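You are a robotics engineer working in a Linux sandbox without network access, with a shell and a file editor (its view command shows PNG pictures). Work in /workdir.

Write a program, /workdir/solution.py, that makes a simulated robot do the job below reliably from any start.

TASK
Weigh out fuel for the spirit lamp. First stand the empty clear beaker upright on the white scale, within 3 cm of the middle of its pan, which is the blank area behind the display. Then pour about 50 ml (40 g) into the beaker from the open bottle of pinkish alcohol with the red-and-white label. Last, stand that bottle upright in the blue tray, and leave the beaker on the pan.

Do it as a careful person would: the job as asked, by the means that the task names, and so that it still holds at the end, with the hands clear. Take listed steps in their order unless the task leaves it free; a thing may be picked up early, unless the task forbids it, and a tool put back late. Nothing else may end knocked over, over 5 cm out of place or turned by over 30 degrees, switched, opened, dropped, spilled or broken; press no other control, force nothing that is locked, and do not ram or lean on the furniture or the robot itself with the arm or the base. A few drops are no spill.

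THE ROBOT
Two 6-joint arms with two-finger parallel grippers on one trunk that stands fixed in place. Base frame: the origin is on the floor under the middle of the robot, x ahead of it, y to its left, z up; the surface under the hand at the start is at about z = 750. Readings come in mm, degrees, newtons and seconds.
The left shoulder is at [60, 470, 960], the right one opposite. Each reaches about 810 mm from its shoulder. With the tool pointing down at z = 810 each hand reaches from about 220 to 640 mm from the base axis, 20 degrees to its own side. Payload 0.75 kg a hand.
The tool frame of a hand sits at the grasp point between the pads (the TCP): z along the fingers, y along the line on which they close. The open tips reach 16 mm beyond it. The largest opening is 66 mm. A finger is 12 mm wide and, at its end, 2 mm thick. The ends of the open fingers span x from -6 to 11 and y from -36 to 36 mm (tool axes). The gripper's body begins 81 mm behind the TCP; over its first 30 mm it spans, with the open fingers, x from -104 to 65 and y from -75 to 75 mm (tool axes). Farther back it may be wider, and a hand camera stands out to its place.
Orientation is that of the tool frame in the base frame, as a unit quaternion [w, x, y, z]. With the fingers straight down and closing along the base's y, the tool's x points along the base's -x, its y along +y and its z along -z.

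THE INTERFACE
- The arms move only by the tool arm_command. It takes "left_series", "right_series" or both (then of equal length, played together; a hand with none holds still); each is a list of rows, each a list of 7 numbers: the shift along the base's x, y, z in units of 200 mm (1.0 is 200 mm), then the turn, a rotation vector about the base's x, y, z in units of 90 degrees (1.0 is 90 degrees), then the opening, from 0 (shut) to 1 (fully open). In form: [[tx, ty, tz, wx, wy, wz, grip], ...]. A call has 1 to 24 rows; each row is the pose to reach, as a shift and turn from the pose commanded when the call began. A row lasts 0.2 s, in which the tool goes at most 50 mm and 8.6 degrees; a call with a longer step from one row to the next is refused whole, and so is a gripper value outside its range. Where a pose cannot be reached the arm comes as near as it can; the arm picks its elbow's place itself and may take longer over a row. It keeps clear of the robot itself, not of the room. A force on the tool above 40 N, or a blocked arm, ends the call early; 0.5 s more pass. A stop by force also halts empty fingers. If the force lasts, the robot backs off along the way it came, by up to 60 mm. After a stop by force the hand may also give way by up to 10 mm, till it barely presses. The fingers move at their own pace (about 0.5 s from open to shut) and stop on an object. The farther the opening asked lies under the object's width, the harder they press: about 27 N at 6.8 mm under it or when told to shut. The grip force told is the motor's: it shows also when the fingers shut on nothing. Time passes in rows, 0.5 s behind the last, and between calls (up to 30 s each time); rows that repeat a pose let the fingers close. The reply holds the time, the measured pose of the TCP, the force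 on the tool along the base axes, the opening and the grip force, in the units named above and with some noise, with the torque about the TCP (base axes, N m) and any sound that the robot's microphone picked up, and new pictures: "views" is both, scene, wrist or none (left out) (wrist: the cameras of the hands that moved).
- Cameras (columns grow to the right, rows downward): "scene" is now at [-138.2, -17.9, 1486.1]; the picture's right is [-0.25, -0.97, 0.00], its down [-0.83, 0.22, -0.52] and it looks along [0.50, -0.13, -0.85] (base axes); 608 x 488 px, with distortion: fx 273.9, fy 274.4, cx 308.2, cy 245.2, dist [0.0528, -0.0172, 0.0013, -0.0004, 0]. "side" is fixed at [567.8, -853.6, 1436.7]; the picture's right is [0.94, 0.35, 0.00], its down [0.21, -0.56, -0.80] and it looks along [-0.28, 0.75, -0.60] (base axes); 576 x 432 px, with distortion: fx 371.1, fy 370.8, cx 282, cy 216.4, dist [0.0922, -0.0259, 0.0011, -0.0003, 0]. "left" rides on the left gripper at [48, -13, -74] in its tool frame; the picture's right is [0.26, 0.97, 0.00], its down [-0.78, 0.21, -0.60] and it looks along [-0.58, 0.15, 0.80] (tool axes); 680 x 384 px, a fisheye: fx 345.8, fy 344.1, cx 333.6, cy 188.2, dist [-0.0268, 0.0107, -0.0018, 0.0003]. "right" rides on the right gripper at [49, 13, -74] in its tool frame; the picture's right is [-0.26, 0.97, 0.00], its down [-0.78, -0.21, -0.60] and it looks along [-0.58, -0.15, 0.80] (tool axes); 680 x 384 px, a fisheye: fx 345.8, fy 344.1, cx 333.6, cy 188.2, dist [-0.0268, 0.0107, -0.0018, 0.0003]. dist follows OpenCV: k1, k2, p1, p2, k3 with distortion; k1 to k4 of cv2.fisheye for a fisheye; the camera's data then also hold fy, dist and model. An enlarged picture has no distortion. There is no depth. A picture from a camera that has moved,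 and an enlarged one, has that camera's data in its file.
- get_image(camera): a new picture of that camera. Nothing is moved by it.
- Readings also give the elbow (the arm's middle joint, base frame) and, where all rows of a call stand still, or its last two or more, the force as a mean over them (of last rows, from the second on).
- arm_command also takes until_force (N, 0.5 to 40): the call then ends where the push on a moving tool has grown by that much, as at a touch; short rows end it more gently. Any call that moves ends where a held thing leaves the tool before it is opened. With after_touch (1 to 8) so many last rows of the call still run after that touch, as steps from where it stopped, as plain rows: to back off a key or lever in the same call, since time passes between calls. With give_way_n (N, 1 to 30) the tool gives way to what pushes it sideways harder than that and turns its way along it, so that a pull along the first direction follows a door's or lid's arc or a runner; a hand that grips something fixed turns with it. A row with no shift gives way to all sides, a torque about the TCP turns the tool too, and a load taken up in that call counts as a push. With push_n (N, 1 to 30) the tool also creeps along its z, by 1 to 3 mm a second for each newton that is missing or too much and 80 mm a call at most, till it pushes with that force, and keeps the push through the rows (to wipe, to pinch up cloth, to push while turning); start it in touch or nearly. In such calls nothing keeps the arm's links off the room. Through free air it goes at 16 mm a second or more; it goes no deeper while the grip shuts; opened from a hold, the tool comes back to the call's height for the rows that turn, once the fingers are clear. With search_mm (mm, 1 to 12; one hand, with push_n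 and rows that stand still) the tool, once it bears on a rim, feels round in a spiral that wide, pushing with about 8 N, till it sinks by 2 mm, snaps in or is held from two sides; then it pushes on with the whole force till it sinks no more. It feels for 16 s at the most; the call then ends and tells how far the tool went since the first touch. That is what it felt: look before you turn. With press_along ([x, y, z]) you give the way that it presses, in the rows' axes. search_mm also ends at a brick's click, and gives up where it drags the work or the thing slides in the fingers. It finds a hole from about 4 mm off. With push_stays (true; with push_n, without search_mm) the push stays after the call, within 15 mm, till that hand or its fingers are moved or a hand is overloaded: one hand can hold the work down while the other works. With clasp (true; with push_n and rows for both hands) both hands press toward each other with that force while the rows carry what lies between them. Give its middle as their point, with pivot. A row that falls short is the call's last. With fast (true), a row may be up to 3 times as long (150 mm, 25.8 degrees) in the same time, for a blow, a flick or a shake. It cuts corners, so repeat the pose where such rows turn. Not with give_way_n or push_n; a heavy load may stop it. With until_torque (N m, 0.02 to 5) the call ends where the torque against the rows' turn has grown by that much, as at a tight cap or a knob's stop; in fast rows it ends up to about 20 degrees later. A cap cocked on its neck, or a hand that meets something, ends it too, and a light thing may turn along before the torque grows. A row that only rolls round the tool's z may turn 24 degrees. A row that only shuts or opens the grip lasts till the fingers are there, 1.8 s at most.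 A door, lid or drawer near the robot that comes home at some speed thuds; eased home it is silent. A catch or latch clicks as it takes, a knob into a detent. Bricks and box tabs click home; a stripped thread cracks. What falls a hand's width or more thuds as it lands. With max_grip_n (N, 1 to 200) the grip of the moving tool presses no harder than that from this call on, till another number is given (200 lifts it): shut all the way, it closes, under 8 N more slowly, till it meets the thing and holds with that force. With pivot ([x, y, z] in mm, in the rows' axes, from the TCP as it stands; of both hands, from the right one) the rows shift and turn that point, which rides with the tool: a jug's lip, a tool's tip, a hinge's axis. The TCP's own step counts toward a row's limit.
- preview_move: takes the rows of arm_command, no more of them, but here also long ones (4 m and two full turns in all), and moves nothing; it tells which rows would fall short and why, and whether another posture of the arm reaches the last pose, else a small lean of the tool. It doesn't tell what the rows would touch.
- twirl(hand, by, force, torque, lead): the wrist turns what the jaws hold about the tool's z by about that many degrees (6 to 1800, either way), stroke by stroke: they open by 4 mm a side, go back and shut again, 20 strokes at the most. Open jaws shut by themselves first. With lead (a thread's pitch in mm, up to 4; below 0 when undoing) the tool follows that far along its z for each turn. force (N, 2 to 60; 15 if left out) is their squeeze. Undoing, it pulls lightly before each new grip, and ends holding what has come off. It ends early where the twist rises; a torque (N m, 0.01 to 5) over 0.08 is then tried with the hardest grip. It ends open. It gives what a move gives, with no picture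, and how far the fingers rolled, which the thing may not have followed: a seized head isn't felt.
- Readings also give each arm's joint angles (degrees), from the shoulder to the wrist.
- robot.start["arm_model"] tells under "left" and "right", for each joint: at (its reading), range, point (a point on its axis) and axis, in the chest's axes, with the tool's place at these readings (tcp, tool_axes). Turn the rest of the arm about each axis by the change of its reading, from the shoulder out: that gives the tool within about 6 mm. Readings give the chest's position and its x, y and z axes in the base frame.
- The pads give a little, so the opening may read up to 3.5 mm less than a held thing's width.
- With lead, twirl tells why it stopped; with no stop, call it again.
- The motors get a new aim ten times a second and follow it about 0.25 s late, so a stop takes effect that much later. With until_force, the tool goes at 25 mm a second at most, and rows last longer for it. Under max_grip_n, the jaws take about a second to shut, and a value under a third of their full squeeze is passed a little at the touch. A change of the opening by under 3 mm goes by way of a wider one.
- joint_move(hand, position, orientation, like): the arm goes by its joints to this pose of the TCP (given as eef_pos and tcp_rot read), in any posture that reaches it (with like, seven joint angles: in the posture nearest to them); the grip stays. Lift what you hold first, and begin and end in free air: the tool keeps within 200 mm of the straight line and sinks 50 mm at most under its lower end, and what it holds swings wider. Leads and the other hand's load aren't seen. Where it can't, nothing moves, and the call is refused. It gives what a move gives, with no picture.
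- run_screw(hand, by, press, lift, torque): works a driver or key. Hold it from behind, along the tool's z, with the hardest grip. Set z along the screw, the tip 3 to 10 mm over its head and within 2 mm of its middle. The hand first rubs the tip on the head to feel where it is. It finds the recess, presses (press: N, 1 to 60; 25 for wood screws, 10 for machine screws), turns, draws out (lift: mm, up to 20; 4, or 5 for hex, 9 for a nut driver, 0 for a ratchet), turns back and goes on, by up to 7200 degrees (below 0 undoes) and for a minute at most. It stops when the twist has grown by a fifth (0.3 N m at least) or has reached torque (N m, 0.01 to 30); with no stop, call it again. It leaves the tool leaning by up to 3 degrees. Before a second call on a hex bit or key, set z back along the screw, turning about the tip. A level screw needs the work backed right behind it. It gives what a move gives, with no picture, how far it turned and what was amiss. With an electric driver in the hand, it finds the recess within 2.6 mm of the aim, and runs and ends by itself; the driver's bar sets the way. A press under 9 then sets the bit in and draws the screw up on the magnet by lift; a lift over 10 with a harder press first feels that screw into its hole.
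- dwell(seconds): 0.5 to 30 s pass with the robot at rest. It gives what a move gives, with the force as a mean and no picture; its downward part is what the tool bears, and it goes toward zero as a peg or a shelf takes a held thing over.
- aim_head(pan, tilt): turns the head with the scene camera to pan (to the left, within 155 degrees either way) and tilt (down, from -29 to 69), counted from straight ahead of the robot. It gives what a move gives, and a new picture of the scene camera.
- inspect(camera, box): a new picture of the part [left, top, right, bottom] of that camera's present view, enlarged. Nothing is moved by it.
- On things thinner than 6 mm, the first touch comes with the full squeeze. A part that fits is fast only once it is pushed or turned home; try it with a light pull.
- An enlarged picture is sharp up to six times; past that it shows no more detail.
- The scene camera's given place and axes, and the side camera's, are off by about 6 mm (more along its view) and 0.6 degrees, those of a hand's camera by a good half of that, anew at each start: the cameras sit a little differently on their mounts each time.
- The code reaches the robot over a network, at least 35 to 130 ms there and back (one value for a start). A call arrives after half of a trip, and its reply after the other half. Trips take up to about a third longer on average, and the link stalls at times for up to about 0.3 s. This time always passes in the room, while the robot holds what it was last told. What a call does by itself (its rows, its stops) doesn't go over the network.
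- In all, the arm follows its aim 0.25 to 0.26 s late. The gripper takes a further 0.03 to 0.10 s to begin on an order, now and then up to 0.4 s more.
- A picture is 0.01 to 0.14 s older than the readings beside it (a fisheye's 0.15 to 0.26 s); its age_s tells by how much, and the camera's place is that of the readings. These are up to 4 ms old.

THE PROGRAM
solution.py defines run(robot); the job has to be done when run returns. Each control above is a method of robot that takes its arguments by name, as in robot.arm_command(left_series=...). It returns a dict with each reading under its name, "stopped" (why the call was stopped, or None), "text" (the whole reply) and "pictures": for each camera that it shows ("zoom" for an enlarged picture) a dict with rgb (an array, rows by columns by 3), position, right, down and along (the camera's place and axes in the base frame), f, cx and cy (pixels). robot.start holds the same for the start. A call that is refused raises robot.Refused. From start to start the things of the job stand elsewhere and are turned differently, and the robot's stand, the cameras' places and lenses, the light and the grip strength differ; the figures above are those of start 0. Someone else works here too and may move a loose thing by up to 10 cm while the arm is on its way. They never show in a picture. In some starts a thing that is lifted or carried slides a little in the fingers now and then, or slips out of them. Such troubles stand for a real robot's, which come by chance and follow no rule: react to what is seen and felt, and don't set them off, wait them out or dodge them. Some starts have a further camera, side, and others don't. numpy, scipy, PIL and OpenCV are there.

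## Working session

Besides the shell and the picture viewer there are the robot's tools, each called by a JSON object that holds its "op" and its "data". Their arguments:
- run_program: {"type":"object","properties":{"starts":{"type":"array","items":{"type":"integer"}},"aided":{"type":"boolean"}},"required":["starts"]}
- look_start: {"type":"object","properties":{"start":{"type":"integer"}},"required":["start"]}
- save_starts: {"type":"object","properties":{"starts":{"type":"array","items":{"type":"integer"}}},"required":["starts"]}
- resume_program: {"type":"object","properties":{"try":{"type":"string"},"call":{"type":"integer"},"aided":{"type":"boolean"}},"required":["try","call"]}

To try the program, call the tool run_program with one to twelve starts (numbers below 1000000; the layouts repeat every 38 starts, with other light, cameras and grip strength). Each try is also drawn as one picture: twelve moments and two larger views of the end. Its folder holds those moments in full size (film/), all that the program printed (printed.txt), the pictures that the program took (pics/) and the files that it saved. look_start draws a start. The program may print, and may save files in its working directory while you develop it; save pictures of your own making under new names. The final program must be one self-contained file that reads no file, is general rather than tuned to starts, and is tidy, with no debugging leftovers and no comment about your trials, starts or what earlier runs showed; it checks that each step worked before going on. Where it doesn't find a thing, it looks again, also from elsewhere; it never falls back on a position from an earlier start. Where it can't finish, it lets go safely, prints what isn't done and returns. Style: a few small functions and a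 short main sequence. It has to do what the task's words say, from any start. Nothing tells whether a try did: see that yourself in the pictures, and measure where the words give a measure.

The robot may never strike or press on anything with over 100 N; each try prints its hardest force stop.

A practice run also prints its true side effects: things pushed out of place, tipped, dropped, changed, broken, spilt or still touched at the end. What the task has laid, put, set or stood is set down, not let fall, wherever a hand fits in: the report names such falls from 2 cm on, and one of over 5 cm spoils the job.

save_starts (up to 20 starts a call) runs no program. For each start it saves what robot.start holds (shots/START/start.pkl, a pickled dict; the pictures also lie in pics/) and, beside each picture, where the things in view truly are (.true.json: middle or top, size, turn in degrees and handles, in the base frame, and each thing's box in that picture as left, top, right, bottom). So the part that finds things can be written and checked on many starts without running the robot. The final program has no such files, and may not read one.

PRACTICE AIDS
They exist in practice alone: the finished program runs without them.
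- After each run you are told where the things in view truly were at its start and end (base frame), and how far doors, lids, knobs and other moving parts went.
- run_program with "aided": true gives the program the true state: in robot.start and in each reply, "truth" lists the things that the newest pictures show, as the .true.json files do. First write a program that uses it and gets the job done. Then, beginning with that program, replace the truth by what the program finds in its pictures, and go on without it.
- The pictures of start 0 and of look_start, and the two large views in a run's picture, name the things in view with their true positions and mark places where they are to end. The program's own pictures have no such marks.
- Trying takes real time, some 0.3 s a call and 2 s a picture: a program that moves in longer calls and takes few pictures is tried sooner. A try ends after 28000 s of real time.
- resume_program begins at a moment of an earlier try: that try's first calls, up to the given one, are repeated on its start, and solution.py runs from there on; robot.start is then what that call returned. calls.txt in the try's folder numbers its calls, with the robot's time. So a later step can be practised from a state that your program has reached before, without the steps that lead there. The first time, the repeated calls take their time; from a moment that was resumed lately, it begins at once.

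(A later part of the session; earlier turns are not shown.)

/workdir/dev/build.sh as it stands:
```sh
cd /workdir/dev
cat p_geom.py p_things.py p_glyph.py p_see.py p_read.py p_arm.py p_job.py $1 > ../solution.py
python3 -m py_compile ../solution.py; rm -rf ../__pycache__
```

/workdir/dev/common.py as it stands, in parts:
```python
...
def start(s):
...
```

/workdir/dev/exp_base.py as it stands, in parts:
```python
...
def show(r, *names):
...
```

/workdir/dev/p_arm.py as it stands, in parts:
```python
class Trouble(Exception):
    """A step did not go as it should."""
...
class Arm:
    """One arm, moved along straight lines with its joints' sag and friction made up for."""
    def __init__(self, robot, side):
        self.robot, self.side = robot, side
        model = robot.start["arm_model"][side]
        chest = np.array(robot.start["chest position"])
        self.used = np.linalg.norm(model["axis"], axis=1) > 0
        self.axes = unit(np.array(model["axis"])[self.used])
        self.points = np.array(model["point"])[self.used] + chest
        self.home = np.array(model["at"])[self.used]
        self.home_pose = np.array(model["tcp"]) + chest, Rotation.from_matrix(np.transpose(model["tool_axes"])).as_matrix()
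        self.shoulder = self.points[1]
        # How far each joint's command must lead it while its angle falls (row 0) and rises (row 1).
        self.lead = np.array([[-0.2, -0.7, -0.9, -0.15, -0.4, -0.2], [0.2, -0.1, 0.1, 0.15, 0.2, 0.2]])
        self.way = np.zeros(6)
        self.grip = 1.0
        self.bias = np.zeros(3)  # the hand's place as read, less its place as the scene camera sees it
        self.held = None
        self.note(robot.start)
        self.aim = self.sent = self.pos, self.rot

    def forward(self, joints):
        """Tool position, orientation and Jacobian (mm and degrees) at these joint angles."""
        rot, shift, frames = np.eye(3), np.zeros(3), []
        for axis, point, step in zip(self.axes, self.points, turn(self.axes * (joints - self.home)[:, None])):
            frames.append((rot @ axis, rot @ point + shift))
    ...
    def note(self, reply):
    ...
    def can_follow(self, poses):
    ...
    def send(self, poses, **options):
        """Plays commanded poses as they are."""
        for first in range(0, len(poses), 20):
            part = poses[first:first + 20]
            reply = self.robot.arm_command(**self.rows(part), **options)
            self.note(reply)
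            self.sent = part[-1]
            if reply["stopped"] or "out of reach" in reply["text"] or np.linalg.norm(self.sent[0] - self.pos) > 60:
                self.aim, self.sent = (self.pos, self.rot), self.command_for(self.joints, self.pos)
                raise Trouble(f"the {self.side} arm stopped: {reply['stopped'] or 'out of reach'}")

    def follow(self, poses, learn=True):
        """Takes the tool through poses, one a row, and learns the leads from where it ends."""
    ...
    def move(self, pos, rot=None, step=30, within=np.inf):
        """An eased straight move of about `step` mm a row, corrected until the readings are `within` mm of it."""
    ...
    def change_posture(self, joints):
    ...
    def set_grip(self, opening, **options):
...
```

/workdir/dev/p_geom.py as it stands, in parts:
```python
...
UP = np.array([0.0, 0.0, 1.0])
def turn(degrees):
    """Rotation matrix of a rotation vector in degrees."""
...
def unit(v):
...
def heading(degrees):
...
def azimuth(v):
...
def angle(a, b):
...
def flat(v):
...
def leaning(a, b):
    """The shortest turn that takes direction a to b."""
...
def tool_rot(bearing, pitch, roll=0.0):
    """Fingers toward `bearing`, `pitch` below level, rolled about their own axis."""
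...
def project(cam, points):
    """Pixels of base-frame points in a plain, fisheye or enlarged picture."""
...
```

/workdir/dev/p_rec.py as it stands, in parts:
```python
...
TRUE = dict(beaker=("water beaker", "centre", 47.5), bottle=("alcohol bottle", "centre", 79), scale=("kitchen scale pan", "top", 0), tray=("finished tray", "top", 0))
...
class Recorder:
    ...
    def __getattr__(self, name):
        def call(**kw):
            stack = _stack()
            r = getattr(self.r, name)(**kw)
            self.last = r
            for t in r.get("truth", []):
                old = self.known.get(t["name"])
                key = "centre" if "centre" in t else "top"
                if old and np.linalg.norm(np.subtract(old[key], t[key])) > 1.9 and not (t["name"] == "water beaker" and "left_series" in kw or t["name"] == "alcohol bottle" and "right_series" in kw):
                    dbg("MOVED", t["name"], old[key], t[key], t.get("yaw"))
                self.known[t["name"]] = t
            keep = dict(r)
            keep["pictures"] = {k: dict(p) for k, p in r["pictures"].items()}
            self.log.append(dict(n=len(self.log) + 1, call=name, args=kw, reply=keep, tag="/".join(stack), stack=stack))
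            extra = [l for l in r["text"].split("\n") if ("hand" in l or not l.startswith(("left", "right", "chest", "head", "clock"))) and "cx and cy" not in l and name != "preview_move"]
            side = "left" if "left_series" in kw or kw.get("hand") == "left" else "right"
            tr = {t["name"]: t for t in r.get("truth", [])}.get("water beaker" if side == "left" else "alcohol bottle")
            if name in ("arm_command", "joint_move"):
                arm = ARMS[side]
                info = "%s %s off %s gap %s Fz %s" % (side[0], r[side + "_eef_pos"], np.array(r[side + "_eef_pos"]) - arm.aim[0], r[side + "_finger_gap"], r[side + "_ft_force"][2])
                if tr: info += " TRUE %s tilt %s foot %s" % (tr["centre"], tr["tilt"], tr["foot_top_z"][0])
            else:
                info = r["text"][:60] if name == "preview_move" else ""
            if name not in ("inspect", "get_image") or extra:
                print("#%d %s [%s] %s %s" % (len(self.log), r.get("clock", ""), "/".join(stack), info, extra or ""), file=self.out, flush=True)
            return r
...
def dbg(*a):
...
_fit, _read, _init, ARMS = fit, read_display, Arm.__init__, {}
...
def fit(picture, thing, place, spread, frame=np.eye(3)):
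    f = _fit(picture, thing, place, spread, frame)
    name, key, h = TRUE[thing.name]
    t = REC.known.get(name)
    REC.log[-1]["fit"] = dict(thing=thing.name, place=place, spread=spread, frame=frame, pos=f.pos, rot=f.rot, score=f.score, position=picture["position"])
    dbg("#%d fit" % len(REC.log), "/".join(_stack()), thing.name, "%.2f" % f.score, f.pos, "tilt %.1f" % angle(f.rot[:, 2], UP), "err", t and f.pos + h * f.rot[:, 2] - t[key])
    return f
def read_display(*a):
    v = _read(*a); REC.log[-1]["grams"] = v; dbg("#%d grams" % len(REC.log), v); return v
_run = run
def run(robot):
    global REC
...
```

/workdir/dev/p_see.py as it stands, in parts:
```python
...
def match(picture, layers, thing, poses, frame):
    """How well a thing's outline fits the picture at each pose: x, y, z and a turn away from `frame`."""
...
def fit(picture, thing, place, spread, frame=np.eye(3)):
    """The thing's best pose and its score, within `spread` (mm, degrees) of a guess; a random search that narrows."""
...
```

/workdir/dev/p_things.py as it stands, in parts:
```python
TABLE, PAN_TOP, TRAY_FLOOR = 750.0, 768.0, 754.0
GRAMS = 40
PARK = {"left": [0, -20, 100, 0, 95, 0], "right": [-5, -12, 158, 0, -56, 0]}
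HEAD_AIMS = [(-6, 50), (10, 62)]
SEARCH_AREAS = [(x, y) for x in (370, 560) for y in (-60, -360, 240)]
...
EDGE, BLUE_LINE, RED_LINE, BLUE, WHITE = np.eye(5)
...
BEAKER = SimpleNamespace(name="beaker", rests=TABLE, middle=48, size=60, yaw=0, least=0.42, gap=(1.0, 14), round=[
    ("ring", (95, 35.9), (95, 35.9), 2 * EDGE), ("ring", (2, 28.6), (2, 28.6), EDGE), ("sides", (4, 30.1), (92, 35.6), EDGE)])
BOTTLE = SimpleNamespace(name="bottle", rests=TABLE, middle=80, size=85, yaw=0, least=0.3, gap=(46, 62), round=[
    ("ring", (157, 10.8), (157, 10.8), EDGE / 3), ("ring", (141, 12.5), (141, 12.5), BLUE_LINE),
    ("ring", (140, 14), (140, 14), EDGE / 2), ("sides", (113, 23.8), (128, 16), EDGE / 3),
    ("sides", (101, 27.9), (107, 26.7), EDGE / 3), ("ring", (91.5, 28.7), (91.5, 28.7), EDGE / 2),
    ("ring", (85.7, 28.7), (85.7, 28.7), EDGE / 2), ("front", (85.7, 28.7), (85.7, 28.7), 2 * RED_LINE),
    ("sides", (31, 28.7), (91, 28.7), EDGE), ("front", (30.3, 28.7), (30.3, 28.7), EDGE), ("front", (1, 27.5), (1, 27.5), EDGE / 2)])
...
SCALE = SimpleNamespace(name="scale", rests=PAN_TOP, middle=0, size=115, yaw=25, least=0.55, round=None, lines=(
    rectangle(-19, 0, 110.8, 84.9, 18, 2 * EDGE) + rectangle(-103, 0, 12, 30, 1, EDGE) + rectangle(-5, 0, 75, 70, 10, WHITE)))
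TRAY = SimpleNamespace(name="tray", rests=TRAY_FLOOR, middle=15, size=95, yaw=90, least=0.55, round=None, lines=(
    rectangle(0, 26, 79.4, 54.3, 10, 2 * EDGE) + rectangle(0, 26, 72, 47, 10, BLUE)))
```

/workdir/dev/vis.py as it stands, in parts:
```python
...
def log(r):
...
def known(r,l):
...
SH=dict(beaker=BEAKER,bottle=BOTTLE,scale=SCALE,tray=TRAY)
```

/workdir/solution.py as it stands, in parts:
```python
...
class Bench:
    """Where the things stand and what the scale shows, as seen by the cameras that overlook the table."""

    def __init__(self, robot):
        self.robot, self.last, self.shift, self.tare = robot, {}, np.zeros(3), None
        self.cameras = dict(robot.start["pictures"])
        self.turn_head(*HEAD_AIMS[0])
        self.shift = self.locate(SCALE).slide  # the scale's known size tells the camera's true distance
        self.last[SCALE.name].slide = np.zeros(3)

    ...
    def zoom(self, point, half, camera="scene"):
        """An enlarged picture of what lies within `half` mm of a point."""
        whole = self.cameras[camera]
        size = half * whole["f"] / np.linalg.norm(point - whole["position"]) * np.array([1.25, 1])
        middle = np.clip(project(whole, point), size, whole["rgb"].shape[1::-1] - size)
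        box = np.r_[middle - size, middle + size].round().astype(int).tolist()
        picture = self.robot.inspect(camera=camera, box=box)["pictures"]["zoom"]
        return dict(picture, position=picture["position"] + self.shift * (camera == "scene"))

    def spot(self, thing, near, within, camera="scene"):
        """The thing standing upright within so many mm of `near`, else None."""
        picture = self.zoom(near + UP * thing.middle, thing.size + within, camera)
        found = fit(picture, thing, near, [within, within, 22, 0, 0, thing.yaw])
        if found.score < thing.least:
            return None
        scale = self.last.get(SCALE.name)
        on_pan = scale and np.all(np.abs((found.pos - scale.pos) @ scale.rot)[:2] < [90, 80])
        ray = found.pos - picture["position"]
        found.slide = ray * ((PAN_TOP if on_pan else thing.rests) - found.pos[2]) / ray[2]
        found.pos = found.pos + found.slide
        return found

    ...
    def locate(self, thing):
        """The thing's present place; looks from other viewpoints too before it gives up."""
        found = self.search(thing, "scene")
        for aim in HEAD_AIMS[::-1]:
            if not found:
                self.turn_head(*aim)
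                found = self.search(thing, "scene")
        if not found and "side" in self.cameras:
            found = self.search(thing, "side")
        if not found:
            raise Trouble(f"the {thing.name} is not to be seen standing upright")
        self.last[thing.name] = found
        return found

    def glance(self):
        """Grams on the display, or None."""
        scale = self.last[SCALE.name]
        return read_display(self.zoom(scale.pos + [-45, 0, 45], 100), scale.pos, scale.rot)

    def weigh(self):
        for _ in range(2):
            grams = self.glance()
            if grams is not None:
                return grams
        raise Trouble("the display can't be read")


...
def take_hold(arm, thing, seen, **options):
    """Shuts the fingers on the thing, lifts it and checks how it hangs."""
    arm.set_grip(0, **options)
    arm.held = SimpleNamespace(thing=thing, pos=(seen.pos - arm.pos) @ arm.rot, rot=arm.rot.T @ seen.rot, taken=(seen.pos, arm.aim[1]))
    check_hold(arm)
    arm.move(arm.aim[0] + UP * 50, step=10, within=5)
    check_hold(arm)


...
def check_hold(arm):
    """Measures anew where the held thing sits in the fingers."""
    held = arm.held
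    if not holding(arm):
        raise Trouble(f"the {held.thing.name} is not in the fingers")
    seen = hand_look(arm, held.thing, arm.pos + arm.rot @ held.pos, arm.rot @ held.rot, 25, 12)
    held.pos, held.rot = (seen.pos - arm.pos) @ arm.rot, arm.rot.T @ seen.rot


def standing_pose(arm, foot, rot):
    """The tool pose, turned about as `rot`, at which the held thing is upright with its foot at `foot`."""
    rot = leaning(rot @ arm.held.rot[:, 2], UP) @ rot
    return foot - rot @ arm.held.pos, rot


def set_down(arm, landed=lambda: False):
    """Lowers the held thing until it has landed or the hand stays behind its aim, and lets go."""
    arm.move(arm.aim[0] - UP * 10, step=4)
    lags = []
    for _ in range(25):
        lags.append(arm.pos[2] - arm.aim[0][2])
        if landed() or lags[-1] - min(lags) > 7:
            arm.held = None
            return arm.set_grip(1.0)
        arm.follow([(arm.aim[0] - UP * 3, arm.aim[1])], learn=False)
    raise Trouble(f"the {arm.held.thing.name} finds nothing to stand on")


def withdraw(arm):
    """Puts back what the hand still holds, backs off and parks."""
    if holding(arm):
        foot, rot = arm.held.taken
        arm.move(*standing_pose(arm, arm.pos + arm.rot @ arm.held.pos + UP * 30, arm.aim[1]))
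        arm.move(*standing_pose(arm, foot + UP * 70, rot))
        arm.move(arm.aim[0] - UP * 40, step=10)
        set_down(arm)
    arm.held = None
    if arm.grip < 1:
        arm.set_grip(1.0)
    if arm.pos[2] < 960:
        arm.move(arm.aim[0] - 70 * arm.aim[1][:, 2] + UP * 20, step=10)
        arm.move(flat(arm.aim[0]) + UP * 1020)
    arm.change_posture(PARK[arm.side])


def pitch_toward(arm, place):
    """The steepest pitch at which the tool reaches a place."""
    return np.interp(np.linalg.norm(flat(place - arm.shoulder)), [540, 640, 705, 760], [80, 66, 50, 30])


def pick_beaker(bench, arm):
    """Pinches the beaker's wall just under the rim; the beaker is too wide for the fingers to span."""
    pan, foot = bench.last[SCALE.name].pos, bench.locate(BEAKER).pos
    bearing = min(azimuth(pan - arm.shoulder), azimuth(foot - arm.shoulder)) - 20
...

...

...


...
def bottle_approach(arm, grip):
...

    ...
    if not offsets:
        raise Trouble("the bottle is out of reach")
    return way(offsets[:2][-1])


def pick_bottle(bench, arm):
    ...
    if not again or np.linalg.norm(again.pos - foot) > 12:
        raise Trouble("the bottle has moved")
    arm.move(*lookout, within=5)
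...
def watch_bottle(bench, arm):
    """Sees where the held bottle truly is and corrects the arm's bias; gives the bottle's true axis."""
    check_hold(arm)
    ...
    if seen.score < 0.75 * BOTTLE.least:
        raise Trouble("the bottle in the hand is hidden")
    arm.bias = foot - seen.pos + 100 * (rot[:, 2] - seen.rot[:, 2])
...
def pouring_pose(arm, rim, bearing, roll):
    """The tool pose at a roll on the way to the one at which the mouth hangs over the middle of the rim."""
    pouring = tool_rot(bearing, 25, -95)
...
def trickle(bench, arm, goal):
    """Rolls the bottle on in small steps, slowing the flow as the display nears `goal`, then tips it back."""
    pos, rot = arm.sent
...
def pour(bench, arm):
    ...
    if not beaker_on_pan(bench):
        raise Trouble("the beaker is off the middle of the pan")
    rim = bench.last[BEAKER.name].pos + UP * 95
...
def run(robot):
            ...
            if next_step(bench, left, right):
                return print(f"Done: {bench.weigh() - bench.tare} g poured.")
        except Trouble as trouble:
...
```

View /workdir/pics/fingers2.png

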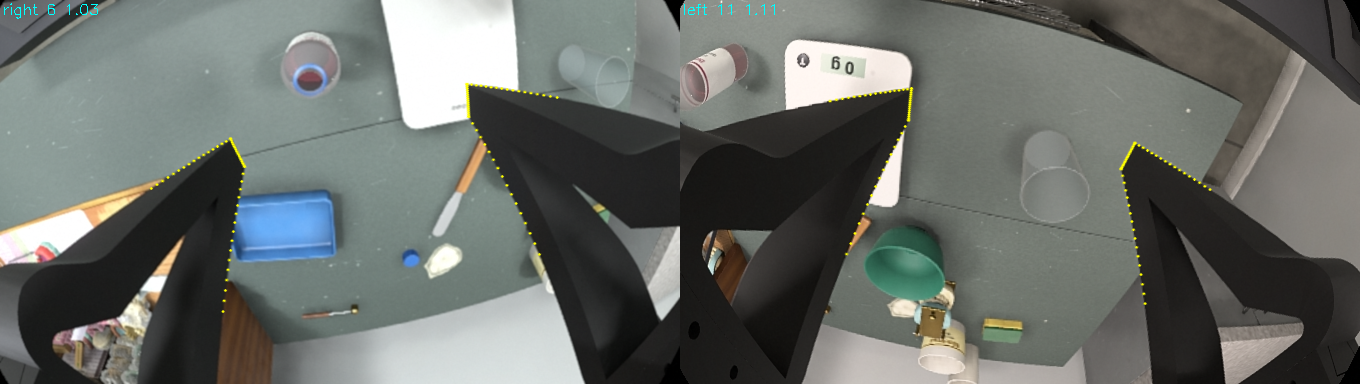

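```bash
cd /workdir/dev; cat > t9.py <<'E'
from vis import *
from scipy.spatial.transform import Rotation
def half(p,k):
    if k==1: return p
    return dict(p,rgb=cv2.resize(p['rgb'],None,fx=1/k,fy=1/k,interpolation=cv2.INTER_AREA),f=p['f']/k,fy=p['fy']/k,cx=(p['cx']+.5)/k-.5,cy=(p['cy']+.5)/k-.5)
cases=[]
for r in ('010_start7','010_start6'):
    E=[l for l in log(r) if 'fit' in l and l['call']=='get_image']
    cases+=[(r,l) for l in (E[:3] if r.endswith('7') else E)]
others=[start(s)['pictures']['right'] for s in (0,3)]
for r,l in cases:
    f=l['fit']; p=l['pic']; out=[]
    for k in (1,2):
        g=fit(half(p,k),SH[f['thing']],f['place'],f['spread'],f['frame'])
        fs=[fit(half(dict(p,rgb=o['rgb'] if f['thing']=='bottle' else o['rgb'][:,::-1].copy()),k),SH[f['thing']],f['place'],f['spread'],f['frame']).score for o in others]
        out.append('k%d %.2f d%s tilt %.1f false %.2f'%(k,g.score,g.pos-f['pos'],angle(g.rot[:,2],f['rot'][:,2]),max(fs)))
    print(r[-1],l['n'],f['thing'],l['tag'][:24],*out)
E
python3 t9.py
```

```text
7 15 beaker pick_beaker/hand_look k1 0.70 d[0. 0. 0.] tilt 0.0 false 0.31 k2 0.74 d[-0.3 -0.4 -0.5] tilt 1.0 false 0.30
7 18 beaker pick_beaker/hand_look k1 0.25 d[0. 0. 0.] tilt 0.0 false 0.19 k2 0.24 d[ 0.8 -8.2  1. ] tilt 4.8 false 0.21
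7 19 beaker pick_beaker/hand_look k1 0.23 d[0. 0. 0.] tilt 0.0 false 0.19 k2 0.24 d[-0.5 -3.3 -1.2] tilt 2.4 false 0.21
6 17 beaker pick_beaker/hand_look k1 0.68 d[0. 0. 0.] tilt 0.0 false 0.27 k2 0.70 d[ 0.4 -1.  -2.2] tilt 0.9 false 0.32
6 20 beaker pick_beaker/hand_look k1 0.59 d[0. 0. 0.] tilt 0.0 false 0.17 k2 0.61 d[-0.2  0.1 -0.2] tilt 0.2 false 0.21
6 23 beaker pick_beaker/take_hold/ch k1 0.50 d[0. 0. 0.] tilt 0.0 false 0.26 k2 0.59 d[-0.5  0.4 -0.2] tilt 0.2 false 0.34
6 25 beaker pick_beaker/take_hold/ch k1 0.47 d[0. 0. 0.] tilt 0.0 false 0.21 k2 0.54 d[-0.6  0.4 -0.4] tilt 0.3 false 0.26
6 30 beaker place_beaker/check_hold/ k1 0.48 d[0. 0. 0.] tilt 0.0 false 0.23 k2 0.53 d[-0.4  0.1  0.1] tilt 0.2 false 0.26
6 82 bottle pick_bottle/hand_look k1 0.42 d[0. 0. 0.] tilt 0.0 false 0.23 k2 0.39 d[0.3 0.8 0.3] tilt 0.0 false 0.22
6 84 bottle pick_bottle/hand_look k1 0.63 d[0. 0. 0.] tilt 0.0 false 0.15 k2 0.59 d[-0.7 -0.6 -0. ] tilt 0.5 false 0.19
6 88 bottle pick_bottle/take_hold/ch k1 0.48 d[0. 0. 0.] tilt 0.0 false 0.16 k2 0.45 d[0.9 0.4 0.5] tilt 0.3 false 0.20
6 90 bottle pick_bottle/take_hold/ch k1 0.48 d[0. 0. 0.] tilt 0.0 false 0.16 k2 0.45 d[0.1 0.2 0.2] tilt 0.1 false 0.20
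6 93 bottle pour/watch_bottle/check_ k1 0.48 d[0. 0. 0.] tilt 0.0 false 0.17 k2 0.46 d[-0.2  0.2  0.3] tilt 0.2 false 0.20
6 101 bottle pour/watch_bottle/check_ k1 0.49 d[0. 0. 0.] tilt 0.0 false 0.18 k2 0.42 d[-0.1  0.1  0.1] tilt 0.0 false 0.21
6 104 bottle pour/watch_bottle/check_ k1 0.49 d[0. 0. 0.] tilt 0.0 false 0.15 k2 0.42 d[-0.1  0.   0.1] tilt 0.1 false 0.21
6 170 bottle place_bottle/watch_bottl k1 0.54 d[0. 0. 0.] tilt 0.0 false 0.15 k2 0.51 d[0.1 0.4 0.3] tilt 0.2 false 0.20
6 173 bottle place_bottle/watch_bottl k1 0.53 d[0. 0. 0.] tilt 0.0 false 0.16 k2 0.50 d[0.2 0.4 0.2] tilt 0.1 false 0.20
```

```bash
cd /workdir/dev; cat > t9.py <<'E'
from vis import *
L=log('010_start6')
seen=set()
for l in L:
    if l['call'] not in seen:
        seen.add(l['call']); print(l['call'],[k for k in l['reply'] if not k.startswith(('right','chest'))][:9], repr(l['reply']['text'][:80]))
print(sorted(L[0]['truth']))
for l in L:
    if 'fit' in l and l['fit']['thing'] in('beaker','scale') and l['n']>25: print(l['n'],l['tag'][:14],l['fit']['thing'][:2],'%.2f'%l['fit']['score'],end='; ')
E
python3 t9.py; ls -la --time-style=full-iso ../runs/010_start6 ../runs/010_start7 | cut -c24-; cat ../runs/010_start6/printed.txt
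```

```text
joint_move ['stopped', 'text', 'clock', 'left_eef_pos', 'left_tcp_rot', 'left_ft_force', 'left_moment', 'left_finger_gap', 'left_grip_force'] 'clock: 2.0\nleft_eef_pos: [329.8, 469.0, 1109.2]\nleft_tcp_rot: [0.03, 0.0, 1.0, 0'
aim_head ['stopped', 'text', 'clock', 'left_eef_pos', 'left_tcp_rot', 'left_ft_force', 'left_moment', 'left_finger_gap', 'left_grip_force'] 'clock: 8.7\nleft_eef_pos: [329.0, 469.5, 1109.0]\nleft_tcp_rot: [0.03, -0.001, 1.0'
inspect ['stopped', 'text', '2.95 times; it has an f, cx and cy of its own', 'truth', 'pictures'] '2.95 times; it has an f, cx and cy of its own'
arm_command ['stopped', 'text', 'clock', 'left_eef_pos', 'left_tcp_rot', 'left_ft_force', 'left_moment', 'left_finger_gap', 'left_grip_force'] 'clock: 18.9\nleft_eef_pos: [387.1, 218.5, 1001.8]\nleft_tcp_rot: [0.071, 0.621, 0.'
get_image ['stopped', 'text', 'taken', 'truth', 'pictures'] 'taken'
preview_move ['stopped', 'text', 'every row is in reach', 'truth', 'pictures'] 'every row is in reach'
dwell ['stopped', 'text', 'clock', 'left_eef_pos', 'left_tcp_rot', 'left_ft_force', 'left_mean force', 'left_moment', 'left_finger_gap'] 'clock: 128.0\nleft_eef_pos: [327.3, 470.1, 1110.8]\nleft_tcp_rot: [0.036, 0.002, 0'
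['alcohol bottle', 'finished tray', 'kitchen scale', 'kitchen scale pan', 'kitchen scale tare button', 'water beaker']
26 place_beaker/l sc 1.09; 27 place_beaker/l sc 1.12; 30 place_beaker/c be 0.48; 31 place_beaker/l sc 0.91; 32 place_beaker/l sc 0.95; 56 beaker_on_pan/ sc 1.05; 57 beaker_on_pan/ sc 1.10; 58 beaker_on_pan/ be 0.19; 59 beaker_on_pan/ be 0.78; 60 beaker_on_pan/ be 0.80; 95 pour/beaker_on sc 1.05; 96 pour/beaker_on sc 1.09; 97 pour/beaker_on be 0.80; 98 pour/beaker_on be 0.82; 192 beaker_on_pan/ sc 1.05; 193 beaker_on_pan/ sc 1.10; 194 beaker_on_pan/ be 0.69; 195 beaker_on_pan/ be 0.73; 

nt     4096 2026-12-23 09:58:26.054254859 +0000 .
nt     4096 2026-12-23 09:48:07.398282643 +0000 ..
nt     4313 1970-01-01 00:00:00.000000000 +0000 calls.txt
nt     4096 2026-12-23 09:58:26.030254860 +0000 film
nt  1162140 1970-01-01 00:00:00.000000000 +0000 film.png
nt 43701215 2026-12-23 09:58:02.038255938 +0000 log.pkl
nt    12288 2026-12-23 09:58:00.627936070 +0000 pics
nt       19 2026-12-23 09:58:00.642256001 +0000 printed.txt
nt    35189 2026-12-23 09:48:07.404604150 +0000 solution.py
nt    32247 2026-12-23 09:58:00.642256001 +0000 trace.txt



nt     4096 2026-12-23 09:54:36.266265179 +0000 .
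nt     4096 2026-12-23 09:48:07.398282643 +0000 ..
nt     3132 1970-01-01 00:00:00.000000000 +0000 calls.txt
nt     4096 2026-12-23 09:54:36.246265180 +0000 film
nt  1127558 1970-01-01 00:00:00.000000000 +0000 film.png
nt 27333913 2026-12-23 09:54:16.438266069 +0000 log.pkl
nt     4096 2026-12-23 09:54:04.338976144 +0000 pics
nt      402 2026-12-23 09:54:15.270266122 +0000 printed.txt
nt    35189 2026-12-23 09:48:05.443683152 +0000 solution.py
nt    18712 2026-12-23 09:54:15.270266122 +0000 trace.txt
Done: 39 g poured.
```

```bash
cd /workdir/dev; mkdir -p o5; cp p_*.py o5/; python3 - <<'E'
s=open('p_things.py').read()
s+='''FINGERS = SimpleNamespace(name="fingers", least=0.6, round=None, lines=[
    (np.multiply(start, [1, s, 1]), np.multiply(end, [1, s, 1]), weight) for s in (-1, 1) for start, end, weight in (
        ((8.4, 33.1, 16), (-1.5, 32.9, 16), EDGE / 2), ((-1.5, 32.9, 16), (-14.9, 36.2, -25), EDGE), ((8.4, 33.1, 16), (13.5, 45.1, -10), EDGE))])
'''
s=s.replace('''PARK = {"left": [0, -20, 100, 0, 95, 0], "right": [-5, -12, 158, 0, -56, 0]}
''','''ATTEMPTS = 8
# Joint angles, shoulder to wrist, that take each arm out of the cameras' way and into its working posture.
UNFOLD = {"left": [[0, -20, 100, 0, 95, 0]], "right": [[-5, -20, 100, 0, 95, 0], [-5, -12, 158, 0, -56, 0]]}
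''')
open('p_things.py','w').write(s)

s=open('p_arm.py').read()
s=s.replace('''        self.held = None
        self.note(robot.start)
        self.aim = self.sent = self.pos, self.rot
''','''        self.held = None
        self.way_home = list(UNFOLD[side])
        self.note(robot.start)
        self.aim = self.sent = self.pos, self.rot
        # The fingers' place in the hand's own picture tells how its camera sits on the mount.
        fingers = fit(robot.start["pictures"][side], FINGERS, self.pos, [13, 13, 13, 0, 0, 0], self.rot)
        self.mount = (fingers.pos - self.pos) @ self.rot * (fingers.score > FINGERS.least)
''')
s=s.replace('''        """Plays commanded poses as they are."""
''','''        """Plays commanded poses as they are."""
        self.way_home = self.way_home or UNFOLD[self.side][-1:]
''')
s+='''
    def look(self, thing, pos, rot, within, tilt):
        """The thing's pose by the hand's camera, in the frame of the arm's readings, or None."""
        picture = self.robot.get_image(camera=self.side)["pictures"][self.side]
        picture = dict(picture, position=picture["position"] - self.rot @ self.mount)
        for slack in (1, 1.5):
            found = fit(picture, thing, pos, slack * np.repeat([within, tilt], 3), rot)
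            if found.score > thing.least:
                return found
'''
open('p_arm.py','w').write(s)
E
cat > p_job.py <<'E'


class Bench:
    """Where the things stand and what the scale shows, as seen by the cameras that overlook the table."""

    def __init__(self, robot):
        self.robot, self.cameras = robot, dict(robot.start["pictures"])
        self.last, self.shift, self.tare = {}, np.zeros(3), None
        self.undone = list(STEPS)

    def survey(self):
        """Faces the table; the scale's known size tells the scene camera's true distance."""
        self.turn_head(*HEAD_AIMS[0])
        self.shift = self.locate(SCALE).slide

    def turn_head(self, pan, tilt):
        self.cameras.update(self.robot.aim_head(pan=pan, tilt=tilt)["pictures"])

    def zoom(self, point, half, camera="scene"):
        """An enlarged picture of what lies within `half` mm of a point."""
        whole = self.cameras[camera]
        frame = np.array(whole["rgb"].shape[1::-1])
        size = np.minimum(half * whole["f"] / np.linalg.norm(point - whole["position"]) * np.array([1.25, 1]), frame / 2)
        middle = np.clip(project(whole, point), size, frame - size)
        box = np.r_[middle - size, middle + size].round().astype(int).tolist()
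        picture = self.robot.inspect(camera=camera, box=box)["pictures"]["zoom"]
        return dict(picture, position=picture["position"] + self.shift * (camera == "scene"))

    def spot(self, thing, near, within, camera="scene"):
        """The thing standing upright within so many mm of `near`, else None."""
        picture = self.zoom(near + UP * thing.middle, thing.size + within, camera)
        found = fit(picture, thing, near, [within, within, 22, 0, 0, thing.yaw])
        if found.score < thing.least:
            return None
        scale = self.last.get(SCALE.name)
        on_pan = scale and np.all(np.abs((found.pos - scale.pos) @ scale.rot)[:2] < [90, 80])
        ray = found.pos - picture["position"]
        found.slide = ray * ((PAN_TOP if on_pan else thing.rests) - found.pos[2]) / ray[2]
        found.pos = found.pos + found.slide
        return found

    def search(self, thing, near, camera="scene"):
        """Looks round `near`, if there is such a place, then all over the table; a second, closer look confirms a find."""
        for place, within in [(near, 120)] * (near is not None) + [(np.array([x, y, thing.rests]), 170) for x, y in SEARCH_AREAS]:
            found = self.spot(thing, place, within, camera)
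            found = found and self.spot(thing, found.pos, 25, camera)
            if found:
                return found

    def unmoved(self, thing):
        """Whether the thing still stands where it was last located."""
        last = self.last[thing.name]
        found = self.spot(thing, last.pos, 40)
        return found and np.linalg.norm(found.pos - last.pos) < 6 and angle(found.rot[:, 0], last.rot[:, 0]) < 2

    def locate(self, thing, near=None):
        """The thing's present place; looks from other viewpoints too before it gives up."""
        if near is None and thing.name in self.last:
            if self.unmoved(thing):
                return self.last[thing.name]
            near = self.last[thing.name].pos
        found = self.search(thing, near)
        for aim in HEAD_AIMS[::-1]:
            if not found:
                self.turn_head(*aim)
                found = self.search(thing, near)
        for camera in ("side", "left"):
            if not found and camera in self.cameras:
                self.cameras.update(self.robot.get_image(camera=camera)["pictures"])
                found = self.search(thing, near, camera)
        if not found:
            raise Trouble(f"the {thing.name} is not to be seen standing upright")
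        self.last[thing.name] = found
        return found

    def glance(self):
        """Grams on the display, or None."""
        scale = self.last[SCALE.name]
        return read_display(self.zoom(scale.pos + [-45, 0, 45], 100), scale.pos, scale.rot)

    def weigh(self):
        for _ in range(2):
            grams = self.glance()
            if grams is not None:
                return grams
        raise Trouble("the display can't be read")


def take_hold(arm, thing, seen, **options):
    """Shuts the fingers on the thing, lifts it and checks how it hangs."""
    arm.set_grip(0, **options)
    arm.held = SimpleNamespace(thing=thing, pos=(seen.pos - arm.pos) @ arm.rot, rot=arm.rot.T @ seen.rot, taken=(seen.pos, arm.aim[1]))
    check_hold(arm)
    arm.move(arm.aim[0] + UP * 50, step=10, within=5)
    check_hold(arm)


def holding(arm):
    return arm.held and arm.held.thing.gap[0] < arm.gap < arm.held.thing.gap[1]


def check_hold(arm):
    """Makes sure the thing is in the fingers and, where the camera can tell, measures anew how it sits."""
    held = arm.held
    if not holding(arm):
        raise Trouble(f"the {held.thing.name} is not in the fingers")
    seen = arm.look(held.thing, arm.pos + arm.rot @ held.pos, arm.rot @ held.rot, 20, 10)
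    if seen:
        held.pos, held.rot = (seen.pos - arm.pos) @ arm.rot, arm.rot.T @ seen.rot


def standing_pose(arm, foot, rot):
    """The tool pose, turned about as `rot`, at which the held thing is upright with its foot at `foot`."""
    rot = leaning(rot @ arm.held.rot[:, 2], UP) @ rot
    return foot - rot @ arm.held.pos, rot


def set_down(arm, landed=lambda: False):
    """Lowers the held thing until it has landed or the hand stays behind its aim, and lets go."""
    arm.move(arm.aim[0] - UP * 10, step=4)
    lags = []
    for _ in range(25):
        lags.append(arm.pos[2] - arm.aim[0][2])
        if landed() or lags[-1] - min(lags) > 7:
            arm.held = None
            return arm.set_grip(1.0)
        arm.follow([(arm.aim[0] - UP * 3, arm.aim[1])], learn=False)
    raise Trouble(f"the {arm.held.thing.name} finds nothing to stand on")


def withdraw(arm):
    """Puts back what the hand still holds, backs off and parks."""
    if holding(arm):
        foot, rot = arm.held.taken
        arm.move(*standing_pose(arm, arm.pos + arm.rot @ arm.held.pos + UP * 30, arm.aim[1]))
        arm.move(*standing_pose(arm, foot + UP * 70, rot))
        arm.move(arm.aim[0] - UP * 40, step=10)
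        set_down(arm)
    arm.held = None
    if arm.grip < 1:
        arm.set_grip(1.0)
    if arm.pos[2] < 960:
        arm.move(arm.aim[0] - 70 * arm.aim[1][:, 2] + UP * 20, step=10)
        arm.move(flat(arm.aim[0]) + UP * 1020)
    while arm.way_home:
        arm.change_posture(arm.way_home[0])
        del arm.way_home[0]


def pitch_toward(arm, place):
    """The steepest pitch at which the tool reaches a place."""
    return np.interp(np.linalg.norm(flat(place - arm.shoulder)), [540, 640, 705, 760], [80, 66, 50, 30])


def pick_beaker(bench, arm):
    """Pinches the beaker's wall just under the rim; the beaker is too wide for the fingers to span."""
    pan, foot = bench.last[SCALE.name].pos, bench.last[BEAKER.name].pos
    bearing = min(azimuth(pan - arm.shoulder), azimuth(foot - arm.shoulder)) - 20
    rot = tool_rot(bearing, pitch_toward(arm, foot))
    lookout = foot + UP * 95 - rot @ [-25, 10, 65]
    arm.move(flat(lookout) + UP * 1000, rot)
    arm.move(lookout, within=5)
    seen = arm.look(BEAKER, foot, np.eye(3), 25, 6)
    if not seen:
        raise Trouble("the beaker is not where the hand expects it")
    rot = tool_rot(bearing, min(pitch_toward(arm, foot), pitch_toward(arm, pan), 75))
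    side, lean = -rot[:, 1], leaning(UP, seen.rot[:, 2])
    rot = lean @ turn(np.cross(UP, side) * 4) @ rot
    wall = seen.rot[:, 2] * 84 + lean @ side * 34
    arm.grip = 0.75
    arm.move(seen.pos + wall - 30 * rot[:, 2] + UP * 35, rot)
    arm.move(seen.pos + wall + UP * 8, step=12, within=4)
    seen = arm.look(BEAKER, seen.pos, seen.rot, 15, 4) or seen
    arm.move(seen.pos + wall, step=5, within=2.5)
    arm.bias = seen.pos - foot
    take_hold(arm, BEAKER, seen, max_grip_n=20)


def beaker_on_pan(bench):
    pan = bench.locate(SCALE).pos
    return np.linalg.norm(bench.locate(BEAKER).pos - pan) < 22


def place_beaker(bench, arm):
    pan = bench.locate(SCALE).pos
    for _ in range(3):
        arm.move(*standing_pose(arm, pan + arm.bias + UP * 32, arm.aim[1]), within=4)
        check_hold(arm)
        pan = bench.locate(SCALE).pos
        if np.linalg.norm(flat(arm.pos + arm.rot @ arm.held.pos - arm.bias - pan)) < 8:
            break
    empty = bench.weigh()
    set_down(arm, lambda: (bench.glance() or 0) > empty + 3)
    withdraw(arm)
    bench.locate(BEAKER, near=pan)


def bottle_approach(arm, grip):
    """Poses over and behind the bottle, from a side that keeps the arm clear of the robot's body with some margin."""
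    ways = []
    for bearing in azimuth(grip - arm.shoulder) + np.arange(5, 90, 10):
        rot, lookout = tool_rot(bearing, 25), grip - 90 * heading(bearing) + UP * 15
        way = [(flat(lookout) + UP * 1000, tool_rot(bearing, 15)), (lookout, rot)]
        if len(ways) < 2 and arm.can_follow(way + [(grip - UP * 10, rot)]):
            ways.append(way)
    if not ways:
        raise Trouble("the bottle is out of reach")
    return ways[-1]


def pick_bottle(bench, arm):
    """Grips the bottle from the side, round its label; it barely fits, so the hand looks again as it closes in."""
    foot = bench.locate(BOTTLE).pos
    above, (lookout, rot) = bottle_approach(arm, foot + arm.bias + UP * 75)
    arm.move(*above)
    if not bench.unmoved(BOTTLE):
        raise Trouble("the bottle has moved")
    arm.move(lookout, rot, within=5)
    seen = SimpleNamespace(pos=foot + arm.bias, rot=np.eye(3))
    for within, short, step in ((35, 55, 15), (12, 30, 8), (10, 0, 6)):
        seen = arm.look(BOTTLE, seen.pos, seen.rot, within, 6)
        if not seen:
            raise Trouble("the bottle is not where the hand expects it")
        square = leaning(UP, seen.rot[:, 2]) @ rot
        arm.move(seen.pos + seen.rot[:, 2] * 75 - short * np.cross(square[:, 1], seen.rot[:, 2]), square, step, within=2)
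    arm.bias = seen.pos - foot
    take_hold(arm, BOTTLE, seen)


def watch_bottle(bench, arm):
    """Sees where the held bottle truly is and corrects the arm's bias; gives the bottle's true axis."""
    check_hold(arm)
    foot, rot = arm.pos + arm.rot @ arm.held.pos, arm.rot @ arm.held.rot
    for within in (35, 70):
        picture = bench.zoom(foot - arm.bias + 85 * rot[:, 2], 90 + within)
        seen = fit(picture, BOTTLE, foot - arm.bias, [within, within, 30, 7, 7, 7], rot)
        if seen.score > BOTTLE.least:
            arm.bias = foot - seen.pos + 100 * (rot[:, 2] - seen.rot[:, 2])
            return seen.rot[:, 2]
    raise Trouble("the bottle in the hand is hidden")


def pouring_pose(arm, rim, bearing, roll):
    """The tool pose at a roll on the way to the one at which the mouth hangs over the middle of the rim."""
    pouring = tool_rot(bearing, 25, -95)
    axis = pouring @ arm.held.rot[:, 2]
    mouth = rim + arm.bias - 10 * unit(flat(axis)) + UP * 55
    pos = mouth - pouring @ arm.held.pos - 158 * axis
    return pos + UP * np.interp(roll, [0, 60], [50, 0]), tool_rot(bearing, 25, -roll)


def trickle(bench, arm, goal):
    """Rolls the bottle on in small steps, slowing the flow as the display nears `goal`, then tips it back."""
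    pos, rot = arm.sent
    roll, flow, grams = 0.0, 0, bench.weigh()
    before = grams
    try:
        for _ in range(90):
            if goal - grams <= 0.5 * flow or roll > 45:
                break
            wanted = np.clip((goal - grams) / 5, 1, 4)
            roll += np.clip((2.5 * wanted - 1.5 * flow) / 5.5, 0, 0.9) if grams > before else 1.2
            arm.send([(pos, rot @ turn(-UP * roll))])
            flow = bench.weigh() - grams
            grams += flow
    finally:
        arm.send([(pos, rot @ turn(-UP * r)) for r in np.r_[np.arange(roll - 8, 0, -8), 0]])


def pour(bench, arm):
    rim = bench.last[BEAKER.name].pos + UP * 95
    bearing = azimuth(rim - arm.shoulder) + 12
    pos, rot = pouring_pose(arm, rim, bearing, 0)
    beside = pos - 125 * heading(bearing)
    arm.move(flat(beside) + UP * arm.aim[0][2], rot)
    arm.move(beside, within=5)
    watch_bottle(bench, arm)
    if not beaker_on_pan(bench):
        raise Trouble("the beaker is off the middle of the pan")
    rim = bench.last[BEAKER.name].pos + UP * 95
    arm.move(*pouring_pose(arm, rim, bearing, 0))
    try:
        arm.follow([pouring_pose(arm, rim, bearing, roll) for roll in range(5, 66, 5)])
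        for _ in range(3):
            tilt = angle(watch_bottle(bench, arm), UP)
            pose = pouring_pose(arm, rim, bearing, 65)
            if np.linalg.norm(pose[0] - arm.pos) < 6:
                break
            arm.move(*pose, step=8, within=3)
        arm.send([(arm.sent[0], arm.sent[1] @ turn(-UP * (70 - tilt) * share)) for share in (0.25, 0.5, 0.75, 1)])
        for _ in range(3):
            if bench.weigh() < bench.tare + GRAMS - 2:
                trickle(bench, arm, bench.tare + GRAMS)
                arm.robot.dwell(seconds=1)
    finally:
        arm.follow([pouring_pose(arm, rim, bearing, roll) for roll in range(70, -1, -5)])
        arm.move(arm.aim[0] - 125 * heading(bearing))


def place_bottle(bench, arm):
    tray = bench.last[TRAY.name].pos
    for _ in range(3):
        rot = tool_rot(azimuth(tray - arm.shoulder) + 35, 25)
        arm.move(*standing_pose(arm, tray + arm.bias + UP * 75, rot), within=5)
        aimed, tray = tray, bench.locate(TRAY).pos
        if np.linalg.norm(tray - aimed) < 15:
            break
    for height in (55, 35):
        axis = watch_bottle(bench, arm)
        rot = leaning(axis, UP) @ arm.rot
        middle = tray + arm.bias + UP * (height + 100)
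        arm.move(middle - rot @ (arm.held.pos + 100 * arm.held.rot[:, 2]), rot, step=8, within=3)
    set_down(arm)
    withdraw(arm)
    bench.locate(BOTTLE, near=tray)


def bottle_in_tray(bench):
    tray = bench.locate(TRAY)
    return np.all(np.abs((bench.locate(BOTTLE).pos - tray.pos) @ tray.rot)[:2] < [54, 29])


def take_stock(bench):
    """Notes which steps are still to be done, by what the cameras and the display show."""
    if not bench.last:
        bench.survey()
    if not beaker_on_pan(bench):
        bench.undone = STEPS[:]
        return
    grams = bench.weigh()
    bench.tare = bench.tare or grams
    bench.undone = STEPS[1:] if grams < bench.tare + GRAMS - 3 else STEPS[2:]
    if bottle_in_tray(bench) and bench.undone == STEPS[2:]:
        bench.undone = []


def next_step(bench, left, right):
    if STEPS[0] in bench.undone:
        pick_beaker(bench, left)
        place_beaker(bench, left)
    else:
        pick_bottle(bench, right)
        if STEPS[1] in bench.undone:
            pour(bench, right)
        place_bottle(bench, right)


def run(robot):
    bench, left, right = Bench(robot), Arm(robot, "left"), Arm(robot, "right")
    for attempt in range(ATTEMPTS + 2):
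        try:
            withdraw(left)
            withdraw(right)
            take_stock(bench)
            if not bench.undone or attempt >= ATTEMPTS:
                break
            next_step(bench, left, right)
        except (Trouble, robot.Refused) as trouble:
            print(trouble)
    print("Not done: " + "; ".join(bench.undone) if bench.undone else f"Done: {bench.weigh() - bench.tare} g poured.")
E
python3 - <<'E'
s=open('/workdir/dev/p_things.py').read()
s=s.replace('ATTEMPTS = 8\n','STEPS = ["stand the beaker on the scale", "pour the alcohol", "stand the bottle in the tray"]\nATTEMPTS = 8\n')
open('/workdir/dev/p_things.py','w').write(s)
s=open('/workdir/dev/p_rec.py').read()
a=s.index('                if old and np.linalg'); b=s.index('                self.known[t["name"]] = t')
s=s[:a]+'''                side = {"water beaker": "left", "alcohol bottle": "right"}.get(t["name"])
                if old and t["name"] in ("water beaker", "alcohol bottle", "kitchen scale pan", "finished tray") and not (side and ARMS[side].held):
                    if np.linalg.norm(np.subtract(old[key], t[key])) > 2.9:
                        dbg("#%d MOVED" % (len(self.log) + 1), "/".join(stack), t["name"], old[key], t[key], "tilt", t.get("tilt"))
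'''+s[b:]
s=s.replace('and "cx and cy" not in l and','and "cx and cy" not in l and l != "taken" and')
s=s.replace('''    name, key, h = TRUE[thing.name]
''','''    if thing is FINGERS:
        dbg("fingers %.2f" % f.score, (f.pos - place) @ frame); return f
    name, key, h = TRUE[thing.name]
''')
s=s.replace('''_run = run
''','''_print = print
def print(*a, **k):
    _print(*a, **k)
    if not k: dbg("#%d PRINT" % len(REC.log), *a)
_run = run
''')
open('/workdir/dev/p_rec.py','w').write(s)
E
cat > sm.py <<'E'
"""python3 sm.py RUN : compact summary of each start of a run"""
import sys,glob,re
for d in sorted(glob.glob('/workdir/runs/%s_start*'%sys.argv[1]),key=lambda d:int(re.findall(r'start(\d+)',d)[0])):
    try: T=open(d+'/trace.txt').read().split('\n')
    except Exception: print(d,'no trace'); continue
    sc={}
    for l in T:
        m=re.match(r'\s+#(\d+) fit (\S+) (\w+) (-?[\d.]+) ',l)
        if m:
            tag=m[2]; k=m[3][:3]+('-held' if 'check_hold' in tag else '-look' if 'look' in tag else '-watch' if 'watch' in tag else '-unm' if 'unmoved' in tag else '')
            sc.setdefault(k,[]).append(m[4].replace('0.','.'))
    last=[l for l in T if l.startswith('#')][-1].split()[:2]
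    print('==',d.split('/')[-1],*last,'|',' '.join('%s %s'%(k,' '.join(v) if k.endswith(('look','watch')) else min(v,key=float)) for k,v in sc.items() if '-' in k))
    for l in T:
        if 'MOVED' in l or 'PRINT' in l or (l.startswith('#') and l.rstrip().endswith("']") ): print('   ',l.strip()[:190])
E
sh build.sh p_rec.py
```

```text
(no output)
```

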